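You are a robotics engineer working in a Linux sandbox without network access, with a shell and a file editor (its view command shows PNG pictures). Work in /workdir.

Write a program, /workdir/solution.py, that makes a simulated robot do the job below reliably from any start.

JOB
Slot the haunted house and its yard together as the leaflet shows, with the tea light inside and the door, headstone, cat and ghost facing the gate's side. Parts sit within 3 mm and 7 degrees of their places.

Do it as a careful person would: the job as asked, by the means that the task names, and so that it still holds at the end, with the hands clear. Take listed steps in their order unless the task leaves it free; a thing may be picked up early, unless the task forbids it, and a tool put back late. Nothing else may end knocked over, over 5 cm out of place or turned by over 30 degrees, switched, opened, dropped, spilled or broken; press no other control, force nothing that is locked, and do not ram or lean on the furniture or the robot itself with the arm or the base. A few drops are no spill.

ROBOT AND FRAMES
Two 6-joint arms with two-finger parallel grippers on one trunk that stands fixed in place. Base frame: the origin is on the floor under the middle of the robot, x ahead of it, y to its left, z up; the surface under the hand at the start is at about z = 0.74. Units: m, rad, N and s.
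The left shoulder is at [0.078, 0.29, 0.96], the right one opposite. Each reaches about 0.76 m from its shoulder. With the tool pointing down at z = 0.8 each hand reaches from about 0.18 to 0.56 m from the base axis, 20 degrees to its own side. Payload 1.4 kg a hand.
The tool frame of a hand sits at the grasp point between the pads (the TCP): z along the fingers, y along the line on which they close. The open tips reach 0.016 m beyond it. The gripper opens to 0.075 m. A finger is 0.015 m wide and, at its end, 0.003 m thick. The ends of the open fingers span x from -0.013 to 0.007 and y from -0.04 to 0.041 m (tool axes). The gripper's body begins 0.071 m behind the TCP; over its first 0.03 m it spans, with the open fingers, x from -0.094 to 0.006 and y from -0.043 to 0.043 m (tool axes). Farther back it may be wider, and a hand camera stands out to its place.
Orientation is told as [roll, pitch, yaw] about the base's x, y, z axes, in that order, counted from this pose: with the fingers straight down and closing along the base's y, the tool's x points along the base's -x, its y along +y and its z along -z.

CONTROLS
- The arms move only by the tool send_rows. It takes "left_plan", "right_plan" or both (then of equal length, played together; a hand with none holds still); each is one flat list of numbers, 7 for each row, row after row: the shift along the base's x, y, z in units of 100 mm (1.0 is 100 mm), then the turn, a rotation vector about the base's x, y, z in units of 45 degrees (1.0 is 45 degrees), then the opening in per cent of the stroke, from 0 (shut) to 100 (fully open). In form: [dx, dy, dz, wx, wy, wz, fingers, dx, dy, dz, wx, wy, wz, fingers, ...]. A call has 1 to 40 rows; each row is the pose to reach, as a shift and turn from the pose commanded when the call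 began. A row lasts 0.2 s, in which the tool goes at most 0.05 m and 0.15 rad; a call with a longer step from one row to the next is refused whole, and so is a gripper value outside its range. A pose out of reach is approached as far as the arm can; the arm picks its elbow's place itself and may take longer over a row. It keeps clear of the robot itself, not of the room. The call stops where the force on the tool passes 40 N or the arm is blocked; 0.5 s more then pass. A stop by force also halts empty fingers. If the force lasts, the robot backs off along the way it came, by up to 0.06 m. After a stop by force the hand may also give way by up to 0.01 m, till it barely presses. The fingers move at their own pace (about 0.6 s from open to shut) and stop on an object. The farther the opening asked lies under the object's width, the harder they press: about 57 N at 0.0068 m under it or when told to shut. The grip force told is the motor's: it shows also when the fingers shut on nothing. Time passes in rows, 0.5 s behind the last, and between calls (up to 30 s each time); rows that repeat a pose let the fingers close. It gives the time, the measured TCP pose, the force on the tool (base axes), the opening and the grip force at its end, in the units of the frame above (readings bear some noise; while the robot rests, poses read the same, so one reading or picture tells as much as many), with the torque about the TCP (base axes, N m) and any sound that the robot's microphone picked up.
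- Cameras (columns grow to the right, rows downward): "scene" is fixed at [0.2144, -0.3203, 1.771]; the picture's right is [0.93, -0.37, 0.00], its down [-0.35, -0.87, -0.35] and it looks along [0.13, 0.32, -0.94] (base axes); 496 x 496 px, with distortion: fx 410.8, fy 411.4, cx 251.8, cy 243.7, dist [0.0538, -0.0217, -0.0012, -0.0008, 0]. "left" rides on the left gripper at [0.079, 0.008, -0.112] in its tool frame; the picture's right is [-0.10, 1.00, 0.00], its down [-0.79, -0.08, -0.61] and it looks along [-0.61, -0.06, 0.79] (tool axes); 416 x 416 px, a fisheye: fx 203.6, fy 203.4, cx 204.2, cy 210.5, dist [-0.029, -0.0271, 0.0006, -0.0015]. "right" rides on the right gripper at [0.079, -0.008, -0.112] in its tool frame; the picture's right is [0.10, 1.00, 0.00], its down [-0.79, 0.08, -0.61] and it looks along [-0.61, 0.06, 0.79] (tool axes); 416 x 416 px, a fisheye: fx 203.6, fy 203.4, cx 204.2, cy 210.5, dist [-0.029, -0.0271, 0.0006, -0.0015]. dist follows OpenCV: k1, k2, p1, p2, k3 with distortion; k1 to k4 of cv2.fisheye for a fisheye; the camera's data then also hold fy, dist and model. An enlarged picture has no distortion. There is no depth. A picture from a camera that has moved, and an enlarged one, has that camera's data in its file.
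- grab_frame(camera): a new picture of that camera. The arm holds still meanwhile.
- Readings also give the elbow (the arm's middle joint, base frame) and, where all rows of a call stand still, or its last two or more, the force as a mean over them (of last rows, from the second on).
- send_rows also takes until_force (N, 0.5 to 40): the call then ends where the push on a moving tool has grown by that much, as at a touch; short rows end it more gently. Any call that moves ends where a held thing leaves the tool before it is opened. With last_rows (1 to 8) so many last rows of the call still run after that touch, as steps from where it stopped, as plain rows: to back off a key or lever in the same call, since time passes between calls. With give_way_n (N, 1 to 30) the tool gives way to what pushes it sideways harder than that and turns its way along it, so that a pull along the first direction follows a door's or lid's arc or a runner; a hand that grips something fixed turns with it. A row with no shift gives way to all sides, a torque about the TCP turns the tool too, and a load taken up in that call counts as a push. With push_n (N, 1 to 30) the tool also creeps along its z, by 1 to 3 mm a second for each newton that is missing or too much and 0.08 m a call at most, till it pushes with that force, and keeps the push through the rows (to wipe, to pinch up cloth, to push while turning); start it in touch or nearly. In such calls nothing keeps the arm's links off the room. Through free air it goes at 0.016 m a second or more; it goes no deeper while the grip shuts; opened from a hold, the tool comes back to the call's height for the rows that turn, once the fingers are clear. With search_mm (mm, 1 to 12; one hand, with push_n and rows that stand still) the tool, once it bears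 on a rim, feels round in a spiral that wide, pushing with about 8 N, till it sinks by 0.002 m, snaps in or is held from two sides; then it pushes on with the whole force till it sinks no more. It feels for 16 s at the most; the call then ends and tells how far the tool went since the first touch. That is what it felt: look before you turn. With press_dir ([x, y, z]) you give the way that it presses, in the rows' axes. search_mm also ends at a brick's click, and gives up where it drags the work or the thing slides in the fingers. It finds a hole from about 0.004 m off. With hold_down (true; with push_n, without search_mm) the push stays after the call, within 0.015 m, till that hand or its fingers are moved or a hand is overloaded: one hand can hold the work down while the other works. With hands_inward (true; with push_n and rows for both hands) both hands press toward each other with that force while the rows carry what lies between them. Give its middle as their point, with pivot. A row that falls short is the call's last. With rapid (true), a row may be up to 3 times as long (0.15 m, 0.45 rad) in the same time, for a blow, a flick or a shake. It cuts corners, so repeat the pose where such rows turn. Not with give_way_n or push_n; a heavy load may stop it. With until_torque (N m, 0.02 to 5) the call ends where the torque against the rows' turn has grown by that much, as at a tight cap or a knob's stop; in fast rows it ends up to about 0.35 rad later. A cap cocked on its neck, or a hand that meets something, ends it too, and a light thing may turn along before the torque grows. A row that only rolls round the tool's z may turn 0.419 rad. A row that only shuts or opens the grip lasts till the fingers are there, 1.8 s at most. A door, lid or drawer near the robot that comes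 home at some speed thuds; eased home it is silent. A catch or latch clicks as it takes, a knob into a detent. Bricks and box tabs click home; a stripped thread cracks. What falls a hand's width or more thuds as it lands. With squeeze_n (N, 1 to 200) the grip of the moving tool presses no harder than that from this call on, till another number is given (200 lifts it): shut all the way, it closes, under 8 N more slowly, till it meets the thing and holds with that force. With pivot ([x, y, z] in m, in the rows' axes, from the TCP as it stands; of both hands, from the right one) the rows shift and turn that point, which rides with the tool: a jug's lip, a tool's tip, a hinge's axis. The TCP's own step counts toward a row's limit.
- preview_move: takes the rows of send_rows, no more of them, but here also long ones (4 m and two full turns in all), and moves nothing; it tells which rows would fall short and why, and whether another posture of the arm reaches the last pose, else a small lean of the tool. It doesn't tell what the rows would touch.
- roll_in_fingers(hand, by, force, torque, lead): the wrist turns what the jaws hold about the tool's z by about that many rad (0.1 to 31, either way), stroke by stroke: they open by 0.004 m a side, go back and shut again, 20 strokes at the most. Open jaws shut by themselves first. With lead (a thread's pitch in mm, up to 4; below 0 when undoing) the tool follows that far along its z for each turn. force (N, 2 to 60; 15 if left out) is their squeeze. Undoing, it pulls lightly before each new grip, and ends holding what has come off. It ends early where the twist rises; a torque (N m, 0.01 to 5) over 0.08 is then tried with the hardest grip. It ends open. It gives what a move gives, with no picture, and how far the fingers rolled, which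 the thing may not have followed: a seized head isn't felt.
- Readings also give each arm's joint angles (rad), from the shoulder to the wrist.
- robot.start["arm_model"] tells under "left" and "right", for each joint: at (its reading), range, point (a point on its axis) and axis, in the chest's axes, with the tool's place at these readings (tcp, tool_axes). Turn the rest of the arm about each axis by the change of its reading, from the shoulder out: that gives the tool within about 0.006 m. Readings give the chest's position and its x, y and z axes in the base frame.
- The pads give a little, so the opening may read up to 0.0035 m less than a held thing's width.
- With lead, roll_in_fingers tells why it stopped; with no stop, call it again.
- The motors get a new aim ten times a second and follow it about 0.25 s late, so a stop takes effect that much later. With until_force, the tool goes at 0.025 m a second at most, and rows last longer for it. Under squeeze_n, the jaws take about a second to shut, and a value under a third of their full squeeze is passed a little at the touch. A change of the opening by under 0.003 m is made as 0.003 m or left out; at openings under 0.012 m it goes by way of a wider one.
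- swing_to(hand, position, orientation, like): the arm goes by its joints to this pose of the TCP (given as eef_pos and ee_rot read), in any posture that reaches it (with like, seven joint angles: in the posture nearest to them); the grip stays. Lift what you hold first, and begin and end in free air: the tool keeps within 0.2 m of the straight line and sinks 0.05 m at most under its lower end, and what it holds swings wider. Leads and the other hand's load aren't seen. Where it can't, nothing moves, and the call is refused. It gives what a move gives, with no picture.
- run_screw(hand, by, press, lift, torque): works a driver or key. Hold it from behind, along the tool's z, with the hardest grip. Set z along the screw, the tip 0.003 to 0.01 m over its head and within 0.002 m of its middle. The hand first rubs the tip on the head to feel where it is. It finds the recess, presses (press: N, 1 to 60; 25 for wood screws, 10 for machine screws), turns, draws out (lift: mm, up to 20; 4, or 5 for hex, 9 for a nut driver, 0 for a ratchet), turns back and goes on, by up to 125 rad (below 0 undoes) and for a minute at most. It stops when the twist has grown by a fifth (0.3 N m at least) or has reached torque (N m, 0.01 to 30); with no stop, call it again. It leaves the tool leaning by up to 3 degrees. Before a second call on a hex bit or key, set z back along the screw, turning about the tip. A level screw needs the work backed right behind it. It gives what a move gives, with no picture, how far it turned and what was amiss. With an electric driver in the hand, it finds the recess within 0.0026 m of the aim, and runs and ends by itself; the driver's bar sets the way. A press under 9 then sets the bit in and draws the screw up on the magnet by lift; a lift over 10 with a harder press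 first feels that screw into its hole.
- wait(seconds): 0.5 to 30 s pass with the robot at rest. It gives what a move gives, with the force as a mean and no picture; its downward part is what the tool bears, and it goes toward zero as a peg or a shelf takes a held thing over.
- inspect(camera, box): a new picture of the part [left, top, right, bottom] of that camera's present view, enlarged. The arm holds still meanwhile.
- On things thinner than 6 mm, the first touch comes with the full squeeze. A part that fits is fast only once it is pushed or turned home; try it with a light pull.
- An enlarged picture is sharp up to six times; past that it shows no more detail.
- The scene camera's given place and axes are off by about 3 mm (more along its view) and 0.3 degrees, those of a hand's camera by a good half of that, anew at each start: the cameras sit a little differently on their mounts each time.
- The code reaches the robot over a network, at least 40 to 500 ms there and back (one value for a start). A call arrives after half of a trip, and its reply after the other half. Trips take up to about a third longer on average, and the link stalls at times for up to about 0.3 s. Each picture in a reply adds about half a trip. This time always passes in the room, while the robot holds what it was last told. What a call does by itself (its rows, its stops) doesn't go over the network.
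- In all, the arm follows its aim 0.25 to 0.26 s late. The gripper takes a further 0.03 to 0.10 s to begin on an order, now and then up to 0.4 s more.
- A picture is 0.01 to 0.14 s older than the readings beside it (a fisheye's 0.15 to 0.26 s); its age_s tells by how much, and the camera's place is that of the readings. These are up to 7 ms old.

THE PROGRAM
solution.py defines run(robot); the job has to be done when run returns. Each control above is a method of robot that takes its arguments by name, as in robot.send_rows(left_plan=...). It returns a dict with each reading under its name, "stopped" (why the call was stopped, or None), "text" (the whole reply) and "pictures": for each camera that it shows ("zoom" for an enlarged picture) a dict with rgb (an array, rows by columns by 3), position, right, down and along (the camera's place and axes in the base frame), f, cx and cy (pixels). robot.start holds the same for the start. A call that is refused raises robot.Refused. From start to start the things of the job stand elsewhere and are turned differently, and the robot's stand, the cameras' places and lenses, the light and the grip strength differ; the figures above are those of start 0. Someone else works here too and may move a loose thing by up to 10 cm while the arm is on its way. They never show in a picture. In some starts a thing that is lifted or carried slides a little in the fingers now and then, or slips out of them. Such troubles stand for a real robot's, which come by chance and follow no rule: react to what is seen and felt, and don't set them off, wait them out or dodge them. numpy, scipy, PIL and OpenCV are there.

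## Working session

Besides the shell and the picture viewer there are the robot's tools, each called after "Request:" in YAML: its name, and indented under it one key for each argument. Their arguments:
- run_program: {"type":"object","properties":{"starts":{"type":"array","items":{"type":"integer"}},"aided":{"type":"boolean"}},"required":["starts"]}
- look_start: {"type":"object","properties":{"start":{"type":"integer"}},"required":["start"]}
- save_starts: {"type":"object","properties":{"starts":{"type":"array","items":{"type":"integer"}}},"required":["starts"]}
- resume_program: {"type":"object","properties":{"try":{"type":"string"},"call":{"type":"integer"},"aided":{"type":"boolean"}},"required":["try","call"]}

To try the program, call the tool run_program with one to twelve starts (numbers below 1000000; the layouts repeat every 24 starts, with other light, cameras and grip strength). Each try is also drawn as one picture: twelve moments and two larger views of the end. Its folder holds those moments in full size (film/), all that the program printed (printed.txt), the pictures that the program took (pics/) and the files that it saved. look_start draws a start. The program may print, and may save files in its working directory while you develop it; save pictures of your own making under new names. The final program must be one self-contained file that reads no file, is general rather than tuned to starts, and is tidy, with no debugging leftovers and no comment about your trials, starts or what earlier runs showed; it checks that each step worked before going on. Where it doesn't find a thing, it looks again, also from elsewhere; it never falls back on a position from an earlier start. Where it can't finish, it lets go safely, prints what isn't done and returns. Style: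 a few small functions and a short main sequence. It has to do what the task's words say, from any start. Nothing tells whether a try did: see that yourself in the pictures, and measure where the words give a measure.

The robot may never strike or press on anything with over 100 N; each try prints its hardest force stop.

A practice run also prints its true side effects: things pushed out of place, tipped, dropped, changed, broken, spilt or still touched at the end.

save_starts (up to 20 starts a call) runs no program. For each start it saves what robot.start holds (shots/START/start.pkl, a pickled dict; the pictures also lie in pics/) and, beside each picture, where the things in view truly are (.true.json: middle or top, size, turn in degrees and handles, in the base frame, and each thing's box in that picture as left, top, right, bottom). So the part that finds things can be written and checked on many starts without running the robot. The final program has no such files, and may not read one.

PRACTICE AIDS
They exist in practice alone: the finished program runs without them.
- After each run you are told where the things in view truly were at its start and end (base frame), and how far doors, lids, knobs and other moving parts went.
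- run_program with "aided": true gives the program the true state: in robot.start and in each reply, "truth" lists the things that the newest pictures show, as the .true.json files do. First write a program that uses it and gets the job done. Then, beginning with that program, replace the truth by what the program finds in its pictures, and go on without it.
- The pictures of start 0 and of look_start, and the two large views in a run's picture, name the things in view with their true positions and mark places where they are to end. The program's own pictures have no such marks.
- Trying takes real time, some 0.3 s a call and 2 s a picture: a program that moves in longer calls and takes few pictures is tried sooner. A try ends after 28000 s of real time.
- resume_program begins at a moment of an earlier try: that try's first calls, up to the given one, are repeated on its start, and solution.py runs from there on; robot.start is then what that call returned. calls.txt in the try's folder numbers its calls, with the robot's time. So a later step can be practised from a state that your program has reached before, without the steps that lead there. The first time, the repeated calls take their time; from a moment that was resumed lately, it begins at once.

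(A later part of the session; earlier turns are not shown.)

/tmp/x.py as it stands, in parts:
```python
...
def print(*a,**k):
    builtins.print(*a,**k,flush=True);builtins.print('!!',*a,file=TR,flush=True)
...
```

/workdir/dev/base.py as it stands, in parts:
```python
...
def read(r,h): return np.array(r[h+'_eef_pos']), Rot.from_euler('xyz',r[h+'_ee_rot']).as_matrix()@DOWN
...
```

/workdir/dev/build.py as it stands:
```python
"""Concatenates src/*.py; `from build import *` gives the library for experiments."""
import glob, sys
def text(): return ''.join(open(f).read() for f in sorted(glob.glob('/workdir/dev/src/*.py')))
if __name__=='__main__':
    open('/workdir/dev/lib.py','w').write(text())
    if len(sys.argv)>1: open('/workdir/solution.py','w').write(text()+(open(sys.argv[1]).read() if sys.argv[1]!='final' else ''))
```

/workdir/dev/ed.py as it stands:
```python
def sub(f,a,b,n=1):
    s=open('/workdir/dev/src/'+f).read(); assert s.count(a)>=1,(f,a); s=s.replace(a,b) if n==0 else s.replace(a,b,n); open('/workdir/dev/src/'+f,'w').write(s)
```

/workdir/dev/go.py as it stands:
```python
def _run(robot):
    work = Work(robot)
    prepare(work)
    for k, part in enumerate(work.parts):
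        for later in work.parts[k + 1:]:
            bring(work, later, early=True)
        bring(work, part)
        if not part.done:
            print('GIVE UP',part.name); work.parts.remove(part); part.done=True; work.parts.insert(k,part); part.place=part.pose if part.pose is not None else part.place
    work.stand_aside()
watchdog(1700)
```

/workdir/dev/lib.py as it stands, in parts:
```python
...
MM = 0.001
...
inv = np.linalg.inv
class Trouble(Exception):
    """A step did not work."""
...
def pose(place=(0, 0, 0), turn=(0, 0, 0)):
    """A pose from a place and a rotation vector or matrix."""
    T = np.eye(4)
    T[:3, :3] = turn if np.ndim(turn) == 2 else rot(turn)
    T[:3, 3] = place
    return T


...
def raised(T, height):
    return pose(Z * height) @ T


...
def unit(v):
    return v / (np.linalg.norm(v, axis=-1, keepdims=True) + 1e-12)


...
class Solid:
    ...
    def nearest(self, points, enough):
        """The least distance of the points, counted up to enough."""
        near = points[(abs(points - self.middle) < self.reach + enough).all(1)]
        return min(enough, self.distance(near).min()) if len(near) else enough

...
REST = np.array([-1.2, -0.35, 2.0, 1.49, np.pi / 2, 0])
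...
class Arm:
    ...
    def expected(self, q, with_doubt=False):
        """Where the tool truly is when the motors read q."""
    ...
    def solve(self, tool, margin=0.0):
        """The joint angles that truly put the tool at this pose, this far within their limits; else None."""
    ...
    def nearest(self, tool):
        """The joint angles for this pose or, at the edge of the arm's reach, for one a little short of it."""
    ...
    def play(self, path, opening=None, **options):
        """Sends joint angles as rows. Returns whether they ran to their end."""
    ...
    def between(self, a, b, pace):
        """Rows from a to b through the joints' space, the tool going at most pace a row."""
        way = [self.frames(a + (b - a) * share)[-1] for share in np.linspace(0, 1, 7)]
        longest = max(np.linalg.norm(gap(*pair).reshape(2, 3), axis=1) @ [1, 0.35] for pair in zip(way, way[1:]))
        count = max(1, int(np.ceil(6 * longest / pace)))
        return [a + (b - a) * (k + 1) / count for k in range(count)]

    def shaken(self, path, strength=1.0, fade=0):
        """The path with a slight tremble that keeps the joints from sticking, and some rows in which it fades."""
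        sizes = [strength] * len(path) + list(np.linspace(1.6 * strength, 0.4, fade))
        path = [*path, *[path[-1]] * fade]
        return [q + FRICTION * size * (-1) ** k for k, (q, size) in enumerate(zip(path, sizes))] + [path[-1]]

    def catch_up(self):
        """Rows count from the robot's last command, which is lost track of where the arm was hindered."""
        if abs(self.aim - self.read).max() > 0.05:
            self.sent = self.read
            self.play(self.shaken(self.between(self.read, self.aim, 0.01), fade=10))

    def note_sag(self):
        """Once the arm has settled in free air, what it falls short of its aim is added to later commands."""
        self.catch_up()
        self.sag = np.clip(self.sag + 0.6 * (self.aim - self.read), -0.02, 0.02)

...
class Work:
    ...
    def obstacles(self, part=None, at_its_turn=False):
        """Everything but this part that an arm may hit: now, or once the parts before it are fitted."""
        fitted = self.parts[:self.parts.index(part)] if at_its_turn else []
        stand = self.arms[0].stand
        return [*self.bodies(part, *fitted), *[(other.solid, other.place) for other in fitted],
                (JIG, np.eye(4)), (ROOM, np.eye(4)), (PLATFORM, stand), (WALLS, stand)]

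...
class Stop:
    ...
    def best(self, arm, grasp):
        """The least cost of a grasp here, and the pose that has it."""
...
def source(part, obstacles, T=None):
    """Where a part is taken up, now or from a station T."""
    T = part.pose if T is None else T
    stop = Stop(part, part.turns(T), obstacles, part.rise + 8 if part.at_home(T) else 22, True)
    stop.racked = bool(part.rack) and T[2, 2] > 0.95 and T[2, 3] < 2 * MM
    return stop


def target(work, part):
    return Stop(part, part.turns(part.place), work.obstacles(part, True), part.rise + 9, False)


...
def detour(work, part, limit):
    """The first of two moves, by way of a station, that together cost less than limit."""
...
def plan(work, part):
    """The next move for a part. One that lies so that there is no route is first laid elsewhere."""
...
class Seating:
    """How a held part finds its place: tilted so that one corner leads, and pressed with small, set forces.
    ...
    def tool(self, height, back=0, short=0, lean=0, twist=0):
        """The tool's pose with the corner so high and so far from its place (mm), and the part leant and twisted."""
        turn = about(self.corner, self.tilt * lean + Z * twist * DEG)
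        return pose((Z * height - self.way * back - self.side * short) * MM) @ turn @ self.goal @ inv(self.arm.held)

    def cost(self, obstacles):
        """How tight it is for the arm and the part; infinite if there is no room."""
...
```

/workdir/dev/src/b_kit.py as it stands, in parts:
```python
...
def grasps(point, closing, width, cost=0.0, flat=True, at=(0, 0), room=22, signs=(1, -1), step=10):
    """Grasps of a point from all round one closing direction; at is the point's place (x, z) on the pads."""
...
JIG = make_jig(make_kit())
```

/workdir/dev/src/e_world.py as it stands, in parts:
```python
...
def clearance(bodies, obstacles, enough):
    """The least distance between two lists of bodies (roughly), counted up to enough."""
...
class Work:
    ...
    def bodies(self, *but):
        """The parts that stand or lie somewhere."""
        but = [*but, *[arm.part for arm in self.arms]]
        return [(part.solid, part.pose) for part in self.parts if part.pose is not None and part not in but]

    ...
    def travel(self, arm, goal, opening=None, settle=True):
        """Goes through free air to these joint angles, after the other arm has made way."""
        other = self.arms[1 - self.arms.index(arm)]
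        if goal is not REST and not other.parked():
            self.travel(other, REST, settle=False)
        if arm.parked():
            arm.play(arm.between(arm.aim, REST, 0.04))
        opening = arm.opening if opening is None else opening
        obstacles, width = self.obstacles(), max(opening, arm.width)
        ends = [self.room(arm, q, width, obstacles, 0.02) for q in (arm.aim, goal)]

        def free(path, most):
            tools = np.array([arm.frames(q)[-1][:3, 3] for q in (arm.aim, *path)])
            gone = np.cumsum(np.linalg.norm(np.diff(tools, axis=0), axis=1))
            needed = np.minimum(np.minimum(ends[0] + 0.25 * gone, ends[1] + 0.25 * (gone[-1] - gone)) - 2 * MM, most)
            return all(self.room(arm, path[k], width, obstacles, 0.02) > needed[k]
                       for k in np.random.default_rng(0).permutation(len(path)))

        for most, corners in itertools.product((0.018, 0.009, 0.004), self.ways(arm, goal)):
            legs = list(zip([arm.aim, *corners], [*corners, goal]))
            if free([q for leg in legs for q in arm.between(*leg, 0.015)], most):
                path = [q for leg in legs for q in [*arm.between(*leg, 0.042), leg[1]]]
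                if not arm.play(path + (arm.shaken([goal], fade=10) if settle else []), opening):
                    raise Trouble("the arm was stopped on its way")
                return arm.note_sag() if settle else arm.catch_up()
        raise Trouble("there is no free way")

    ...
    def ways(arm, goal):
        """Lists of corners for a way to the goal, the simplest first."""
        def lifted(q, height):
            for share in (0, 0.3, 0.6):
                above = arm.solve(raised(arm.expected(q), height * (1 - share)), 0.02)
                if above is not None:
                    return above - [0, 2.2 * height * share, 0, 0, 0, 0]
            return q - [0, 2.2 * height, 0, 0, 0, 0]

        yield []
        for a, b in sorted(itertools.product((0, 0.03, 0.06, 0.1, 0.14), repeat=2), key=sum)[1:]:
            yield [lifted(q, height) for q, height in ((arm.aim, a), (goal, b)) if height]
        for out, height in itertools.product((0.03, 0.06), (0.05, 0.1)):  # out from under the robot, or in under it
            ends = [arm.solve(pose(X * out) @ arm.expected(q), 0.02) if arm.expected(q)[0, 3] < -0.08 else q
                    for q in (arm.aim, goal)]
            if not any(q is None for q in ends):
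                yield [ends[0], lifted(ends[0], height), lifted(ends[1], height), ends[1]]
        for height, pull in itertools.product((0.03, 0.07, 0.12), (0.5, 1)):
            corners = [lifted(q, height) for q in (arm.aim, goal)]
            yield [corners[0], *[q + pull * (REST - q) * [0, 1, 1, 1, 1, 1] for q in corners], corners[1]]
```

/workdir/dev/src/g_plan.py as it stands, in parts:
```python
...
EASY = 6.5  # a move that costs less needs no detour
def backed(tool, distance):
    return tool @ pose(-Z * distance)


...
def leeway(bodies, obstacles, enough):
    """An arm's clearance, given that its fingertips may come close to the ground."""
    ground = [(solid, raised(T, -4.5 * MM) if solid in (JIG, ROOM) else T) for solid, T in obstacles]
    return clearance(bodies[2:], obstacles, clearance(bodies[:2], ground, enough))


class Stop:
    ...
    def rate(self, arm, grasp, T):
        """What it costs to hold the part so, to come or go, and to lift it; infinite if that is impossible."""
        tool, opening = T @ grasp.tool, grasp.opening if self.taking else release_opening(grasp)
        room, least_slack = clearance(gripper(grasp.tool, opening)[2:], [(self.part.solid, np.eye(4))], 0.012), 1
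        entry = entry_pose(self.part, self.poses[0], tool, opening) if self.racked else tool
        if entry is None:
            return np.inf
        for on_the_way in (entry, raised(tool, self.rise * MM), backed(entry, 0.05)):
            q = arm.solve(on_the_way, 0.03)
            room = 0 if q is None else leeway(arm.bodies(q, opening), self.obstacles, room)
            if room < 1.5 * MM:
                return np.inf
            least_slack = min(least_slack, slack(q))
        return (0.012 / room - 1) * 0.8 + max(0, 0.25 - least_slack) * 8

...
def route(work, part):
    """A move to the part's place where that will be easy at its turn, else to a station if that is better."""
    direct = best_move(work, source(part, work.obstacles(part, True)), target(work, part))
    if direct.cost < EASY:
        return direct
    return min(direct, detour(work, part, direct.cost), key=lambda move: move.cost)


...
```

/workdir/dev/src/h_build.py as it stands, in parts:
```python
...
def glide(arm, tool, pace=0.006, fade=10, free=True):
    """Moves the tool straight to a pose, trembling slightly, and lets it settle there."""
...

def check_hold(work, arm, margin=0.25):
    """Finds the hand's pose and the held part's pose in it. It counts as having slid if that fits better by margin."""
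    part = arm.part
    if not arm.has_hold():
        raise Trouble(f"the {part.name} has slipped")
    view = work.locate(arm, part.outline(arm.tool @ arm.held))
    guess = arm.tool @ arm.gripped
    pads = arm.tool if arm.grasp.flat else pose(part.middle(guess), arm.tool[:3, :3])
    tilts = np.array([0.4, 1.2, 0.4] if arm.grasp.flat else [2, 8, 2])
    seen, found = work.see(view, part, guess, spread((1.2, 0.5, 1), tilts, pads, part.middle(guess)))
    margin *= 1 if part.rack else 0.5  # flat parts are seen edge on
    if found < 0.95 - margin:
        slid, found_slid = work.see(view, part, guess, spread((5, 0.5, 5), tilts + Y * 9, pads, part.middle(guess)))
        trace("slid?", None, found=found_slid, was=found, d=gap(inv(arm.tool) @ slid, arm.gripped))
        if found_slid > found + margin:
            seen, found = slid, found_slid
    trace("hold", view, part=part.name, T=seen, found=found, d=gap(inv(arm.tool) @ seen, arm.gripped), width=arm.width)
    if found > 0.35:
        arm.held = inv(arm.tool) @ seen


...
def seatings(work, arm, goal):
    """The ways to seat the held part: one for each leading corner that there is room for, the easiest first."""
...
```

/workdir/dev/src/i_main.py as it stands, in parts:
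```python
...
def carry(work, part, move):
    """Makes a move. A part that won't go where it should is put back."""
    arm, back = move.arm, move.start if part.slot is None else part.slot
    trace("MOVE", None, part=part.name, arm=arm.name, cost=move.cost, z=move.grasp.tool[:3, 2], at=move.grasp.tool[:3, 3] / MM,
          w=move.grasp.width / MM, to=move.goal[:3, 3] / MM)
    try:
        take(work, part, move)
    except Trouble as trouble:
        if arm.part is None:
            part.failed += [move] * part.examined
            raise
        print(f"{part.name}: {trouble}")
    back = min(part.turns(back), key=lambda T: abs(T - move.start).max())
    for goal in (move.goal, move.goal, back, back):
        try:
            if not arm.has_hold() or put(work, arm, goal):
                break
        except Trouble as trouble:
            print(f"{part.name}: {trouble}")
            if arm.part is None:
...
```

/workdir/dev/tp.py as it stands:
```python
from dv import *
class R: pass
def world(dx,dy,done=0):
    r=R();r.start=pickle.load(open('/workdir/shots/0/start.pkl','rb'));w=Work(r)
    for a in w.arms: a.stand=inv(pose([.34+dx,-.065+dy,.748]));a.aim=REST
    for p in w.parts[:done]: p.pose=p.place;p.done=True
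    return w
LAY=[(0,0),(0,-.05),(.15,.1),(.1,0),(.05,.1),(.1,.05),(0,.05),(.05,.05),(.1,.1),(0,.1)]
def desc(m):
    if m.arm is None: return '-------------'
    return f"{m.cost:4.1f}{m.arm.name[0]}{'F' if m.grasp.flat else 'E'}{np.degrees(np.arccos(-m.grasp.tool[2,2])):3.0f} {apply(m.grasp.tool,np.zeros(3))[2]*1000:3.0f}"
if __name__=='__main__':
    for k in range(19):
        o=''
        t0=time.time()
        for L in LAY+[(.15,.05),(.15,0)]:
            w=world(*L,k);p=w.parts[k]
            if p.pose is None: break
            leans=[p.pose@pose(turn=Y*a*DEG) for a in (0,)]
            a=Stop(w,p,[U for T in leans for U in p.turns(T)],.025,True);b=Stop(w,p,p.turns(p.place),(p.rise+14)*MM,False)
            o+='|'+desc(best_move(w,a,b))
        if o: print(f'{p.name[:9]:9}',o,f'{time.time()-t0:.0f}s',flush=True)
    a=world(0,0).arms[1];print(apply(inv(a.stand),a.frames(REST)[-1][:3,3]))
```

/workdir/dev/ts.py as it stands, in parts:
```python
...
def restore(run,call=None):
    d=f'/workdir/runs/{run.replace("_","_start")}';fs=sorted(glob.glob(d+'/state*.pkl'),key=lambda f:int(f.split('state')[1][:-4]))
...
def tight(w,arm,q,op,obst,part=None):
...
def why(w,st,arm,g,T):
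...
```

```bash
cd /workdir/dev; cat > tu.py <<'E'
from ts import *
from tp import desc
w,P=restore('022_1',408);p=P['yellow pumpkin'];m=plan(w,p);arm=m.arm;print(p.pose[:3,3],m.cost,desc(m))
there=target(w,p);here=source(p,w.obstacles(p))
print('here',here.best(arm,m.grasp)[0],'there',there.best(arm,m.grasp)[0],why(w,there,arm,m.grasp,m.goal))
for a in w.arms:
  for g in p.grasps[:11]:
    c,T=there.best(a,g);print(a.name,np.round(g.tool[:3,2],2),round(g.cost,2),'here',round(here.best(a,g)[0],1),'there',round(c,1),T is not None and why(w,there,a,g,T))
t0=time.time();d=detour(w,p,np.inf);print(d.cost,time.time()-t0)
E
timeout 300 python3 tu.py; cat tq.py | head -50
```

```text
[-0.154 -0.257 -0.008] 1.537224807779384  1.5rE 30  26
here 0.12524170570517368 there 1.0007495853621537 (1.3, 'f1', 'jig')
left [ 0.  0. -1.] 0.0 here inf there inf False
left [ 0.17  0.   -0.98] 0.05 here inf there inf False
left [-0.17  0.   -0.98] 0.05 here inf there inf False
left [ 0.34  0.   -0.94] 0.18 here inf there inf False
left [-0.34  0.   -0.94] 0.18 here inf there inf False
left [ 0.5   0.   -0.87] 0.41 here inf there 3.3 (0.6, 'f1', 'jig')
left [-0.5   0.   -0.87] 0.41 here inf there inf False
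left [ 0.64  0.   -0.77] 0.73 here inf there 2.4 (0.3, 'f1', 'jig')
left [-0.64  0.   -0.77] 0.73 here inf there inf False
left [ 0.77  0.   -0.64] 1.14 here inf there inf False
left [-0.77  0.   -0.64] 1.14 here inf there inf False
right [ 0.  0. -1.] 0.0 here inf there 1.9 (3.0, 'f1', 'jig')
right [ 0.17  0.   -0.98] 0.05 here inf there 1.2 (2.0, 'f1', 'jig')
right [-0.17  0.   -0.98] 0.05 here inf there 1.1 (2.2, 'f1', 'jig')
right [ 0.34  0.   -0.94] 0.18 here inf there 2.6 (1.1, 'f1', 'jig')
right [-0.34  0.   -0.94] 0.18 here 0.8 there 0.9 (1.7, 'f1', 'jig')
right [ 0.5   0.   -0.87] 0.41 here inf there 1.2 (0.6, 'f1', 'jig')
right [-0.5   0.   -0.87] 0.41 here 0.1 there 1.0 (1.3, 'f1', 'jig')
right [ 0.64  0.   -0.77] 0.73 here inf there 1.4 (0.2, 'f1', 'jig')
right [-0.64  0.   -0.77] 0.73 here inf there 1.0 (1.2, 'f1', 'jig')
right [ 0.77  0.   -0.64] 1.14 here inf there 1.4 (0.2, 'f1', 'jig')
right [-0.77  0.   -0.64] 1.14 here inf there inf False
1.6957697703172787 0.6782243251800537
from tp import *
import sys
DXY={0:(0,0),1:(0,-.05),11:(0,-.05),2:(.15,.1),3:(.1,0),4:(.05,.1),13:(.05,.1),5:(.1,.05),12:(.1,.05),6:(0,.05),7:(0,.05),14:(.1,.1),17:(.1,.1),18:(0,.1)}
F=pickle.load(open('found.pkl','rb'))
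def layout(s):
    dx,dy=DXY.get(s,(.05,.05));w=world(dx,dy);o=np.array([.343+dx,-.065+dy,.748]);T={};P={p.name:p for p in w.parts}
    for f in glob.glob(f'/workdir/shots/{s}/**/*.true.json',recursive=True):
        t=json.load(open(f));t=t if isinstance(t,list) else t.get('things',t)
        for x in t: T[x['name']]=x
    for n,k in (('tower','square tower'),('roof','gabled roof'),('spire','tower spire'),('tea light','battery tea light')):
        x=T[k];R=P[n].solid.resting(Y*(np.pi/2 if x['tilt']>45 else 0));c=np.array(x['centre'])-o
        P[n].pose=pose(c*[1,1,0],Z*(x['yaw']+(90 if n=='roof' else -90 if x['tilt']>45 else 0))*DEG)@R
        P[n].pose[2,3]+=ground_height(c)
        if F.get(s,{}).get(n) is not None and n in('roof','tower'): P[n].pose=F[s][n]
    if s==17: P['tower'].pose=pose([.251,-.12,.022],P['tower'].pose[:3,:3])@pose(-Z*.056)
    for n,d in (('orange pumpkin',(-.1,-.3,0)),('yellow pumpkin',(-.14,-.19,-.008))):
        P[n].pose=F.get(s,{}).get(n) if F.get(s,{}).get(n) is not None else pose(d)
    return w
def home(p,m): return m.goal is not None and any(abs(m.goal-T).max()<1e-6 for T in p.turns(p.place))
if __name__=='__main__':
  for s in [int(a) for a in sys.argv[1:]]:
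    w=layout(s);t0=time.time();o=f'{s}:';ok=set()
    def do(p,m):
        global o
        if not home(p,m) or m.cost>4.5 or p.name=='tower': o+=f" [{p.name} {desc(m)}"+('' if home(p,m) else f" ->{np.round(m.goal[:2,3]*1000)} t{np.degrees(np.arccos(min(1,m.goal[2,2]))):.0f}")+']'
        p.pose=m.goal;p.slotted=bool(p.rack);p.done=home(p,m)
    for k,p in enumerate(w.parts):
        for q in w.parts[k+1:]:
            if q.name not in ok:
                m=plan(w,q)
                if not m.arm:
                    B=in_the_way(w,q);o+=f' ({q.name} blocked by {[b.name for b in B]})'
                    for b in B:
                        m=detour(w,b,np.inf)
                        if m.arm: do(b,m)
                    m=plan(w,q) if B else m
                if m.arm:
                    if home(q,m): ok.add(q.name)
                    else: do(q,m)
        for _ in range(4):
            m=plan(w,p)
            if not m.arm: o+=f' **{p.name} NONE**';p.pose=p.place;p.done=True;break
            do(p,m)
            if p.done: break
    print(o,f'{time.time()-t0:.0f}s',flush=True)
```

```bash
cd /workdir/dev; cat > tu.py <<'E'
from ts import *
from tp import desc
w,P=restore('022_1',408);p=P['yellow pumpkin'];m=plan(w,p);arm=m.arm
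arm.aim=arm.solve(raised(m.start@m.grasp.tool,.022));arm.part=p;arm.grasp=m.grasp;arm.held=inv(m.grasp.tool);arm.width=.024
ob=w.obstacles();closing=unit(arm.held[1,:3]*[1,1,0]);print(np.round(m.goal@m.grasp.tool,2))
print([ (n,tight(w,arm,arm.solve(raised(m.goal@m.grasp.tool,h)),.024,[o for o in ob if o[0] is not JIG])) for n,h in enumerate((0,.01,.02,.04))])
for way in (closing,-closing):
  for size in (1,.7,.45):
    s=Seating(arm,m.goal,way,np.cross(Z,way),size);o=[]
    for height,lean in ((s.rise+8.5,1),(s.depth-3,1)):
        q=arm.solve(s.tool(**{**s.hover,'height':height,'lean':lean}));o.append(None if q is None else (tight(w,arm,q,.024,[o for o in ob if o[0] is not JIG]),tight(w,arm,q,.024,[(JIG,np.eye(4))])))
    print(np.round(s.way,2),size,round(s.cost(ob),2),o)
E
timeout 300 python3 tu.py
```

```text
[[ 0.    1.    0.   -0.04]
 [ 0.87 -0.    0.5  -0.07]
 [ 0.5   0.   -0.87  0.03]
 [ 0.    0.    0.    1.  ]]
[(0, (2.0, 'f1', 'ghost')), (1, (2.0, 'f1', 'ghost')), (2, (2.0, 'f1', 'ghost')), (3, (12.2, 'palm', 'spire'))]
[ 1. -0.  0.] 1 4.58 [((1.4, 'palm', 'spire'), (16.6, 'f1', 'jig')), ((2.3, 'f1', 'ghost'), (5.1, 'f1', 'jig'))]
[ 1. -0.  0.] 0.7 6.09 [((1.1, 'f1', 'ghost'), (17.0, 'f1', 'jig')), ((1.3, 'f1', 'ghost'), (5.5, 'f1', 'jig'))]
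[ 1. -0.  0.] 0.45 15.0 [((0.4, 'f1', 'ghost'), (17.3, 'f1', 'jig')), ((0.6, 'f1', 'ghost'), (5.8, 'f1', 'jig'))]
[-1.  0.  0.] 1 15.0 [((-0.5, 'f1', 'ghost'), (16.6, 'f2', 'jig')), ((-2.5, 'f1', 'ghost'), (5.1, 'f2', 'jig'))]
[-1.  0.  0.] 0.7 15.0 [((1.1, 'f1', 'ghost'), (17.0, 'f2', 'jig')), ((-0.4, 'f1', 'ghost'), (5.5, 'f2', 'jig'))]
[-1.  0.  0.] 0.45 4.41 [((2.4, 'f1', 'ghost'), (17.3, 'f2', 'jig')), ((1.5, 'f1', 'ghost'), (5.8, 'f2', 'jig'))]
```

```bash
cd /workdir/dev; cat > /tmp/p.py <<'E'
from ed import sub
sub('g_plan.py','''        for on_the_way in (entry, raised(tool, self.rise * MM), backed(entry, 0.05)):
            q = arm.solve(on_the_way, 0.03)
            room = 0 if q is None else leeway(arm.bodies(q, opening), self.obstacles, room)
''','''        for on_the_way, width in ((entry, opening), (raised(tool, self.rise * MM), grasp.width),
                                  (backed(entry, 0.05), opening), (tool, grasp.width)):
            q = arm.solve(on_the_way, 0.03)
            room = 0 if q is None else leeway(arm.bodies(q, width), self.obstacles, room)
''')
s=open('src/e_world.py').read()
i=s.index('        yield []\n        for a, b in sorted')
s=s[:i]+'''        def exits(q):
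            tool = arm.expected(q)
            outs = [arm.solve(pose(way * 0.035) @ tool, 0.02) for way in (-tool[:3, 2], X, -X, Y, -Y)]
            return [[], *[[lifted(q, height)] for height in (0.03, 0.06, 0.1, 0.14)],
                    *[[out, lifted(out, 0.08)] for out in outs if out is not None]]

        yield []
        leaving, coming = exits(arm.aim), exits(goal)
        for a, b in sorted(np.ndindex(len(leaving), len(coming)), key=sum)[1:]:
            yield leaving[a] + coming[b][::-1]
        for height, pull in itertools.product((0.03, 0.07, 0.12), (0.5, 1)):
            corners = [lifted(q, height) for q in (arm.aim, goal)]
            yield [corners[0], *[q + pull * (REST - q) * [0, 1, 1, 1, 1, 1] for q in corners], corners[1]]
'''
open('src/e_world.py','w').write(s)
sub('e_world.py','''        for most, corners in itertools.product((0.018, 0.009, 0.004), self.ways(arm, goal)):
            legs = list(zip([arm.aim, *corners], [*corners, goal]))
            if free([q for leg in legs for q in arm.between(*leg, 0.015)], most):
                path = [q for leg in legs for q in [*arm.between(*leg, 0.042), leg[1]]]
                if not arm.play(path + (arm.shaken([goal], fade=10) if settle else []), opening):
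                    raise Trouble("the arm was stopped on its way")
                return arm.note_sag() if settle else arm.catch_up()
''','''        for most, corners in ((most, way) for most in (0.018, 0.009, 0.004, 0.001) for way in self.ways(arm, goal)):
            legs = list(zip([arm.aim, *corners], [*corners, goal]))
            if free([q for leg in legs for q in arm.between(*leg, 0.015)], most):
                path = [q for leg in legs for q in [*arm.between(*leg, min(0.042, 0.008 + 4 * most)), leg[1]]]
                if not arm.play(path + (arm.shaken([goal], fade=10) if settle else []), opening):
                    raise Trouble("the arm was stopped on its way")
                return arm.note_sag() if settle else arm.catch_up()
''')
sub('i_main.py','''            if arm.part is None:
                return
''','''            if arm.part is None:
                return
            lift_clear(work, arm)
''')
sub('h_build.py','''def check_hold(''','''def lift_clear(work, arm):
    """Raises the hand till what it holds touches nothing."""
    for _ in range(5):
        if clearance([(arm.part.solid, arm.tool @ arm.held)], work.obstacles(), 0.01) < 2 * MM:
            glide(arm, raised(arm.tool, 0.018), 0.004, fade=4, free=False)


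def check_hold(''')
E
python3 /tmp/p.py; python3 build.py; cat > tu.py <<'E'
from ts import *
from tp import desc
w,P=restore('022_1',408);p=P['yellow pumpkin'];m=plan(w,p);arm=m.arm;print(desc(m),m.goal[:3,3]);print(np.round(m.goal@m.grasp.tool,2))
arm.aim=arm.solve(raised(m.start@m.grasp.tool,.022));arm.part=p;arm.grasp=m.grasp;arm.held=inv(m.grasp.tool);arm.width=.024
arm.play=lambda path,*a,**k:print('way',len(path)) or True;arm.note_sag=lambda:0
way=seatings(w,arm,m.goal)[0];g=arm.nearest(raised(way.tool(**way.hover),.005));print(way.cost(w.obstacles()),tight(w,arm,g,.024,w.obstacles()))
t0=time.time();w.travel(arm,g);print(time.time()-t0)
E
timeout 300 python3 tu.py; nproc; (timeout 500 python3 tq.py 1 2 3 4 & timeout 500 python3 tq.py 5 7 8 11 & timeout 500 python3 tq.py 14 17 18 12; wait)
```

```text
 1.5rE 30  26 [-0.038 -0.066  0.005]
[[ 0.    1.    0.   -0.04]
 [ 0.87 -0.    0.5  -0.07]
 [ 0.5   0.   -0.87  0.03]
 [ 0.    0.    0.    1.  ]]
4.580009514694265 (1.4, 'palm', 'spire')
2
1: [tower  0.3rF  0  96] 25s
14: [tower  2.0lF 60  93] [tree top  5.0rF 70  88] [ghost  5.0lF 20  46] 43s
5: (tower blocked by ['trunk', 'tree top']) [trunk  4.1rF 50  66 ->[-78. -78.] t0] [tree top  5.4rF 30  88 ->[-78.  91.] t0] [tower 17.4rF140   4 ->[ -53. -237.] t90] [tower  3.9rF 60  93] [ghost  6.2lF 30  46] 67s
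2: [ghost  3.1lF 20  38 ->[-78. -78.] t0] [stone gable  6.6lF 20  98] [door wall  4.7lF 30  85] [tower  3.2rF 60 106] [trunk  4.6lF 20  66] [tree top  7.2rF 70  88] 65s
17: (tower blocked by ['tree top']) [tree top  5.6rF 60  88 ->[-78. -71.] t0] [tower 12.1rF120  37 ->[-128. -157.] t90] [tower  2.8rF 70  92] [ghost  5.0lF 20  46] 71s
7: [orange pumpkin  3.2rE  0  28 ->[ -25. -235.] t0] [tower  5.3rF 70  67] [ghost  5.0lF 20  46] 55s
3: [ghost  1.6lF 30  38 ->[-78. -78.] t0] [stone gable  4.9lF 40  98] [right window wall  4.5lF 40  65] [tower  2.7lF 60  93] 72s
8: [tower  0.7rF 30  95] [ghost  5.1lF 20  46] 44s
18: [tower 13.3lF120   6 ->[ -53. -237.] t90] [orange pumpkin  3.2rE  0  28 ->[ 140. -285.] t0] [yellow pumpkin  2.6rE 20  26 ->[ -80. -185.] t0] [tower  1.5rF 50  94] [ghost  5.0lF 20  46] 86s
4: [tower  6.3rF 90  90 ->[-108. -237.] t90] [tower  1.5rF 50  94] [ghost  5.0lF 20  46] 49s
12: [tower  0.5rF 20  96] [tree top  4.7rF 50  94] [ghost  6.2lF 30  46] 35s
11: [tower 16.8rF110   7 ->[ 140. -129.] t90] [orange pumpkin  4.5rE 10  28 ->[  85. -285.] t0] [tower  3.9rF 50 107] 71sTraceback (most recent call last):
  File "/tmp/p.py", line 1, in <module>
    from ed import sub
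ModuleNotFoundError: No module named 'ed'
Traceback (most recent call last):
  File "/workdir/dev/tu.py", line 7, in <module>
    t0=time.time();w.travel(arm,g);print(time.time()-t0)
                   ~~~~~~~~^^^^^^^
  File "/workdir/dev/lib.py", line 964, in travel
    raise Trouble("there is no free way")
lib.Trouble: there is no free way
```

```bash
cd /workdir/dev; PYTHONPATH=. python3 /tmp/p.py && python3 build.py && timeout 300 python3 tu.py; (timeout 500 python3 tq.py 5 & timeout 500 python3 tq.py 2; wait)
```

```text
 4.7rE 30  26 [-0.038 -0.066  0.005]
[[ 0.    1.    0.   -0.04]
 [ 0.87 -0.    0.5  -0.07]
 [ 0.5   0.   -0.87  0.03]
 [ 0.    0.    0.    1.  ]]
4.580009514694265 (1.4, 'palm', 'spire')
way 95
10.170441627502441
5: (tower blocked by ['trunk', 'tree top']) [trunk  4.1rF 50  66 ->[-78. -78.] t0] [tree top  5.6rF 30  88 ->[-78.  91.] t0] [tower 17.4rF140   4 ->[ -53. -237.] t90] [tower  3.9rF 60  93] [ghost  6.2lF 30  46] 60s
2: [ghost  3.1lF 20  38 ->[-78. -78.] t0] [stone gable  6.6lF 20  98] [door wall  4.7lF 30  85] [tower  3.2rF 60 106] [trunk  4.9lF 20  74] [tree top  7.2rF 70  88] [yellow pumpkin  4.4rE 50  23 ->[ -80. -235.] t0] 66s
```

```bash
cd /workdir/dev; python3 - <<'E'
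from ed import sub
sub('g_plan.py','''    if direct.cost < EASY:
        return direct
    return min(direct, detour(work, part, direct.cost), key=lambda move: move.cost)
''','''    if direct.cost < (EASY if part.rack else 3.5):
        return direct
    return min(direct, detour(work, part, direct.cost - 2 * (direct.cost < EASY)), key=lambda move: move.cost)
''')
E
python3 build.py; timeout 100 python3 - <<'E'
from ts import *
from tp import desc
w,P=restore('022_1',408);p=P['yellow pumpkin'];m=plan(w,p);print(desc(m),m.goal[:3,3])
E
./x.sh go.py; cp -r src src_024
```

```text
 1.9rE 30  26 [-0.025 -0.235  0.   ]
```

Request:
run_program:
  starts: [2,5,7,8,1,12]

```text
start 2: the program ran to its end; ended at 1803 s after 627 calls; force stops 0; side effects: none; picture: runs/024_start2/film.png
truly, at the start (base frame, m): door wall middle [0.668, 0.303, 0.802], turned -90.0 degrees; stone gable wall middle [0.668, 0.165, 0.802], turned -90.0 degrees; window wall middle [0.6, 0.303, 0.777], turned -90.0 degrees; window wall middle [0.542, 0.303, 0.777], turned -90.0 degrees; gabled roof middle [0.558, -0.339, 0.78], turned -88.0 degrees; square tower middle [0.724, -0.062, 0.796], turned 117.0 degrees; tower spire middle [0.543, -0.191, 0.779], turned -95.0 degrees; battery tea light middle [0.52, -0.25, 0.767], turned -90.0 degrees; tree trunk middle [0.652, 0.055, 0.798], turned -90.0 degrees; tree top middle [0.65, -0.03, 0.8], turned -90.0 degrees; picket fence middle [0.48, 0.303, 0.768], turned -90.0 degrees; picket fence middle [0.432, 0.303, 0.768], turned -90.0 degrees; yard gate middle [0.385, 0.303, 0.775], turned -90.0 degrees; round headstone middle [0.4, 0.213, 0.77], turned -90.0 degrees; grave cross middle [0.46, 0.213, 0.773], turned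 -90.0 degrees; little ghost middle [0.58, 0.213, 0.773], turned -90.0 degrees
truly, at the end (base frame, m): door wall middle [0.494, 0.047, 0.807], turned -89.0 degrees; stone gable wall middle [0.554, 0.047, 0.807], turned -89.0 degrees; window wall middle [0.524, 0.085, 0.79], turned -179.0 degrees; window wall middle [0.525, 0.009, 0.79], turned -179.0 degrees; gabled roof middle [0.526, 0.047, 0.844], turned -89.0 degrees; square tower middle [0.533, -0.047, 0.808], turned 91.0 degrees; tower spire middle [0.532, -0.047, 0.888], turned -90.0 degrees; battery tea light middle [0.524, 0.047, 0.771], turned -120.0 degrees; tree trunk middle [0.527, 0.137, 0.802], turned -89.0 degrees; tree top middle [0.527, 0.137, 0.813], turned -179.0 degrees; picket fence middle [0.407, 0.117, 0.772], turned -89.0 degrees; picket fence middle [0.409, -0.027, 0.772], turned -89.0 degrees; yard gate middle [0.408, 0.045, 0.779], turned -89.0 degrees; round headstone middle [0.453, 0.138, 0.775], turned -90.0 degrees; grave cross middle [0.448, 0.094, 0.778], turned -89.0 degrees; little ghost middle [0.458, -0.07, 0.777], turned -89.0 degrees
door wall: the door wall can't be taken so
real 1067s cpu 142s

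start 5: the program ran to its end; ended at 1581 s after 593 calls; force stops 0; side effects: none; picture: runs/024_start5/film.png
truly, at the start (base frame, m): door wall middle [0.618, 0.253, 0.802], turned -90.0 degrees; stone gable wall middle [0.618, 0.115, 0.802], turned -90.0 degrees; window wall middle [0.55, 0.253, 0.777], turned -90.0 degrees; window wall middle [0.492, 0.253, 0.777], turned -90.0 degrees; gabled roof middle [0.646, -0.252, 0.784], turned -101.0 degrees; square tower middle [0.716, 0.019, 0.758], turned 13.0 degrees; tower spire middle [0.486, -0.226, 0.779], turned -54.0 degrees; battery tea light middle [0.47, -0.3, 0.767], turned -90.0 degrees; tree trunk middle [0.603, 0.005, 0.798], turned -90.0 degrees; tree top middle [0.6, -0.08, 0.8], turned -90.0 degrees; picket fence middle [0.43, 0.253, 0.768], turned -90.0 degrees; picket fence middle [0.382, 0.253, 0.768], turned -90.0 degrees; yard gate middle [0.335, 0.253, 0.775], turned -90.0 degrees; round headstone middle [0.35, 0.163, 0.77], turned -90.0 degrees; grave cross middle [0.41, 0.163, 0.773], turned -90.0 degrees; little ghost middle [0.53, 0.163, 0.773], turned -90.0 degrees
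truly, at the end (base frame, m): door wall middle [0.447, -0.005, 0.807], turned -90.0 degrees; stone gable wall middle [0.507, -0.005, 0.807], turned -90.0 degrees; window wall middle [0.477, 0.033, 0.79], turned 0.0 degrees; window wall middle [0.477, -0.043, 0.79], turned 0.0 degrees; gabled roof middle [0.477, -0.005, 0.844], turned -90.0 degrees; square tower middle [0.483, -0.099, 0.808], turned 90.0 degrees; tower spire middle [0.483, -0.099, 0.888], turned -90.0 degrees; battery tea light middle [0.477, -0.004, 0.771], turned 118.0 degrees; tree trunk middle [0.481, 0.086, 0.802], turned -90.0 degrees; tree top middle [0.481, 0.086, 0.813], turned 0.0 degrees; picket fence middle [0.361, 0.067, 0.772], turned -90.0 degrees; picket fence middle [0.361, -0.077, 0.772], turned -90.0 degrees; yard gate middle [0.361, -0.005, 0.779], turned -90.0 degrees; round headstone middle [0.407, 0.088, 0.775], turned -90.0 degrees; grave cross middle [0.401, 0.043, 0.778], turned -90.0 degrees; little ghost middle [0.409, -0.12, 0.777], turned -91.0 degrees
tea light: the tea light is not where it was
real 978s cpu 158s

start 7: the program ran to its end; ended at 1705 s after 618 calls; force stops 0; side effects: none; picture: runs/024_start7/film.png
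truly, at the start (base frame, m): door wall middle [0.518, 0.253, 0.802], turned -90.0 degrees; stone gable wall middle [0.518, 0.115, 0.802], turned -90.0 degrees; window wall middle [0.45, 0.253, 0.777], turned -90.0 degrees; window wall middle [0.392, 0.253, 0.777], turned -90.0 degrees; gabled roof middle [0.48, -0.27, 0.784], turned -90.0 degrees; square tower middle [0.413, -0.431, 0.758], turned 101.0 degrees; tower spire middle [0.388, -0.195, 0.779], turned -19.0 degrees; battery tea light middle [0.37, -0.3, 0.767], turned -90.0 degrees; tree trunk middle [0.502, 0.005, 0.798], turned -90.0 degrees; tree top middle [0.5, -0.08, 0.8], turned -90.0 degrees; picket fence middle [0.33, 0.253, 0.768], turned -90.0 degrees; picket fence middle [0.282, 0.253, 0.768], turned -90.0 degrees; yard gate middle [0.235, 0.253, 0.775], turned -90.0 degrees; round headstone middle [0.25, 0.163, 0.77], turned -90.0 degrees; grave cross middle [0.31, 0.163, 0.773], turned -90.0 degrees; little ghost middle [0.43, 0.163, 0.773], turned -90.0 degrees
truly, at the end (base frame, m): door wall middle [0.348, -0.005, 0.807], turned -90.0 degrees; stone gable wall middle [0.407, -0.005, 0.807], turned -90.0 degrees; window wall middle [0.377, 0.033, 0.79], turned 0.0 degrees; window wall middle [0.377, -0.043, 0.79], turned 0.0 degrees; gabled roof middle [0.379, -0.005, 0.844], turned -90.0 degrees; square tower middle [0.384, -0.099, 0.808], turned 180.0 degrees; tower spire middle [0.385, -0.099, 0.888], turned 0.0 degrees; tree trunk middle [0.381, 0.085, 0.802], turned -90.0 degrees; tree top middle [0.381, 0.084, 0.813], turned 180.0 degrees; picket fence middle [0.261, 0.067, 0.772], turned -90.0 degrees; picket fence middle [0.262, -0.077, 0.772], turned -90.0 degrees; yard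 gate middle [0.261, -0.005, 0.779], turned -90.0 degrees; round headstone middle [0.307, 0.087, 0.775], turned -90.0 degrees; grave cross middle [0.301, 0.043, 0.778], turned -90.0 degrees; little ghost middle [0.309, -0.121, 0.777], turned -90.0 degrees; sitting cat middle [0.301, -0.002, 0.777], turned -90.0 degrees
real 1044s cpu 118s

start 8: the program ran to its end; ended at 1579 s after 572 calls; force stops 0; side effects: none; picture: runs/024_start8/film.png
truly, at the start (base frame, m): door wall middle [0.568, 0.253, 0.802], turned -90.0 degrees; stone gable wall middle [0.568, 0.115, 0.802], turned -90.0 degrees; window wall middle [0.5, 0.253, 0.777], turned -90.0 degrees; window wall middle [0.442, 0.253, 0.777], turned -90.0 degrees; gabled roof middle [0.53, -0.27, 0.784], turned -90.0 degrees; square tower middle [0.611, -0.238, 0.796], turned -89.0 degrees; tower spire middle [0.451, -0.184, 0.779], turned 180.0 degrees; battery tea light middle [0.42, -0.3, 0.767], turned -90.0 degrees; tree trunk middle [0.552, 0.005, 0.798], turned -90.0 degrees; tree top middle [0.55, -0.08, 0.8], turned -90.0 degrees; picket fence middle [0.38, 0.253, 0.768], turned -90.0 degrees; picket fence middle [0.332, 0.253, 0.768], turned -90.0 degrees; yard gate middle [0.285, 0.253, 0.775], turned -90.0 degrees; round headstone middle [0.3, 0.163, 0.77], turned -90.0 degrees; grave cross middle [0.36, 0.163, 0.773], turned -90.0 degrees; little ghost middle [0.48, 0.163, 0.773], turned -90.0 degrees
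truly, at the end (base frame, m): door wall middle [0.397, -0.005, 0.807], turned -90.0 degrees; stone gable wall middle [0.457, -0.005, 0.807], turned -90.0 degrees; window wall middle [0.427, 0.033, 0.79], turned 0.0 degrees; window wall middle [0.427, -0.043, 0.79], turned 0.0 degrees; gabled roof middle [0.429, -0.005, 0.844], turned -90.0 degrees; square tower middle [0.434, -0.099, 0.808], turned -90.0 degrees; tower spire middle [0.434, -0.099, 0.888], turned -180.0 degrees; battery tea light middle [0.427, -0.005, 0.771], turned -60.0 degrees; tree trunk middle [0.431, 0.085, 0.802], turned -90.0 degrees; tree top middle [0.432, 0.084, 0.813], turned -180.0 degrees; picket fence middle [0.311, 0.067, 0.772], turned -90.0 degrees; picket fence middle [0.312, -0.077, 0.772], turned -90.0 degrees; yard gate middle [0.312, -0.006, 0.779], turned -90.0 degrees; round headstone middle [0.357, 0.087, 0.775], turned -90.0 degrees; grave cross middle [0.351, 0.043, 0.778], turned -90.0 degrees; little ghost middle [0.36, -0.121, 0.777], turned -90.0 degrees
orange pumpkin: the roof is not where it was
real 1030s cpu 234s

start 1: the program ran to its end; ended at 2227 s after 858 calls; force stops 0; side effects: none; picture: runs/024_start1/film.png
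truly, at the start (base frame, m): door wall middle [0.518, 0.153, 0.802], turned -90.0 degrees; stone gable wall middle [0.518, 0.015, 0.802], turned -90.0 degrees; window wall middle [0.45, 0.153, 0.777], turned -90.0 degrees; window wall middle [0.392, 0.153, 0.777], turned -90.0 degrees; gabled roof middle [0.496, -0.383, 0.784], turned -36.0 degrees; square tower middle [0.274, -0.29, 0.804], turned -143.0 degrees; tower spire middle [0.37, -0.32, 0.779], turned -90.0 degrees; battery tea light middle [0.375, -0.384, 0.767], turned -14.0 degrees; tree trunk middle [0.503, -0.095, 0.798], turned -90.0 degrees; tree top middle [0.5, -0.18, 0.8], turned -90.0 degrees; picket fence middle [0.33, 0.153, 0.768], turned -90.0 degrees; picket fence middle [0.282, 0.153, 0.768], turned -90.0 degrees; yard gate middle [0.235, 0.153, 0.775], turned -90.0 degrees; round headstone middle [0.25, 0.063, 0.77], turned -90.0 degrees; grave cross middle [0.31, 0.063, 0.773], turned -90.0 degrees; little ghost middle [0.43, 0.063, 0.773], turned -90.0 degrees
truly, at the end (base frame, m): door wall middle [0.347, -0.105, 0.807], turned -90.0 degrees; stone gable wall middle [0.408, -0.104, 0.807], turned -90.0 degrees; window wall middle [0.377, -0.067, 0.79], turned 0.0 degrees; window wall middle [0.377, -0.143, 0.79], turned -180.0 degrees; gabled roof middle [0.385, -0.105, 0.844], turned -90.0 degrees; square tower middle [0.385, -0.199, 0.808], turned -180.0 degrees; tower spire middle [0.385, -0.199, 0.888], turned -90.0 degrees; battery tea light middle [0.378, -0.105, 0.771], turned 76.0 degrees; tree trunk middle [0.381, -0.015, 0.802], turned -90.0 degrees; tree top middle [0.381, -0.015, 0.813], turned -180.0 degrees; picket fence middle [0.262, -0.033, 0.772], turned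 -90.0 degrees; picket fence middle [0.262, -0.178, 0.772], turned -90.0 degrees; yard gate middle [0.262, -0.106, 0.779], turned -90.0 degrees; round headstone middle [0.307, -0.013, 0.775], turned -90.0 degrees; grave cross middle [0.301, -0.058, 0.778], turned -90.0 degrees; little ghost middle [0.31, -0.221, 0.777], turned -90.0 degrees
GIVE UP roof
real 1323s cpu 123s

start 12: the program ran to its end; ended at 1475 s after 559 calls; force stops 0; side effects: none; picture: runs/024_start12/film.png
truly, at the start (base frame, m): door wall middle [0.618, 0.253, 0.802], turned -90.0 degrees; stone gable wall middle [0.618, 0.115, 0.802], turned -90.0 degrees; window wall middle [0.55, 0.253, 0.777], turned -90.0 degrees; window wall middle [0.492, 0.253, 0.777], turned -90.0 degrees; gabled roof middle [0.469, -0.395, 0.78], turned 92.0 degrees; square tower middle [0.357, -0.268, 0.804], turned 167.0 degrees; tower spire middle [0.47, -0.22, 0.779], turned -90.0 degrees; battery tea light middle [0.46, -0.295, 0.767], turned -59.0 degrees; tree trunk middle [0.602, 0.005, 0.798], turned -90.0 degrees; tree top middle [0.6, -0.08, 0.8], turned -90.0 degrees; picket fence middle [0.43, 0.253, 0.768], turned -90.0 degrees; picket fence middle [0.382, 0.253, 0.768], turned -90.0 degrees; yard gate middle [0.335, 0.253, 0.775], turned -90.0 degrees; round headstone middle [0.35, 0.163, 0.77], turned -90.0 degrees; grave cross middle [0.41, 0.163, 0.773], turned -90.0 degrees; little ghost middle [0.53, 0.163, 0.773], turned -90.0 degrees
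truly, at the end (base frame, m): door wall middle [0.448, -0.004, 0.807], turned -90.0 degrees; stone gable wall middle [0.508, -0.004, 0.807], turned -90.0 degrees; window wall middle [0.478, 0.034, 0.79], turned 0.0 degrees; window wall middle [0.478, -0.042, 0.79], turned 0.0 degrees; gabled roof middle [0.481, -0.004, 0.844], turned 90.0 degrees; square tower middle [0.485, -0.098, 0.808], turned -180.0 degrees; tower spire middle [0.485, -0.099, 0.888], turned -90.0 degrees; battery tea light middle [0.478, -0.004, 0.771], turned -89.0 degrees; tree trunk middle [0.481, 0.085, 0.802], turned -90.0 degrees; tree top middle [0.482, 0.085, 0.813], turned -180.0 degrees; picket fence middle [0.361, 0.068, 0.772], turned -90.0 degrees; picket fence middle [0.362, -0.077, 0.772], turned -90.0 degrees; yard gate middle [0.362, -0.004, 0.779], turned -90.0 degrees; round headstone middle [0.407, 0.088, 0.775], turned -90.0 degrees; grave cross middle [0.402, 0.043, 0.778], turned -90.0 degrees; little ghost middle [0.41, -0.12, 0.777], turned -89.0 degrees
orange pumpkin: the orange pumpkin is not where it was
real 934s cpu 144s
```

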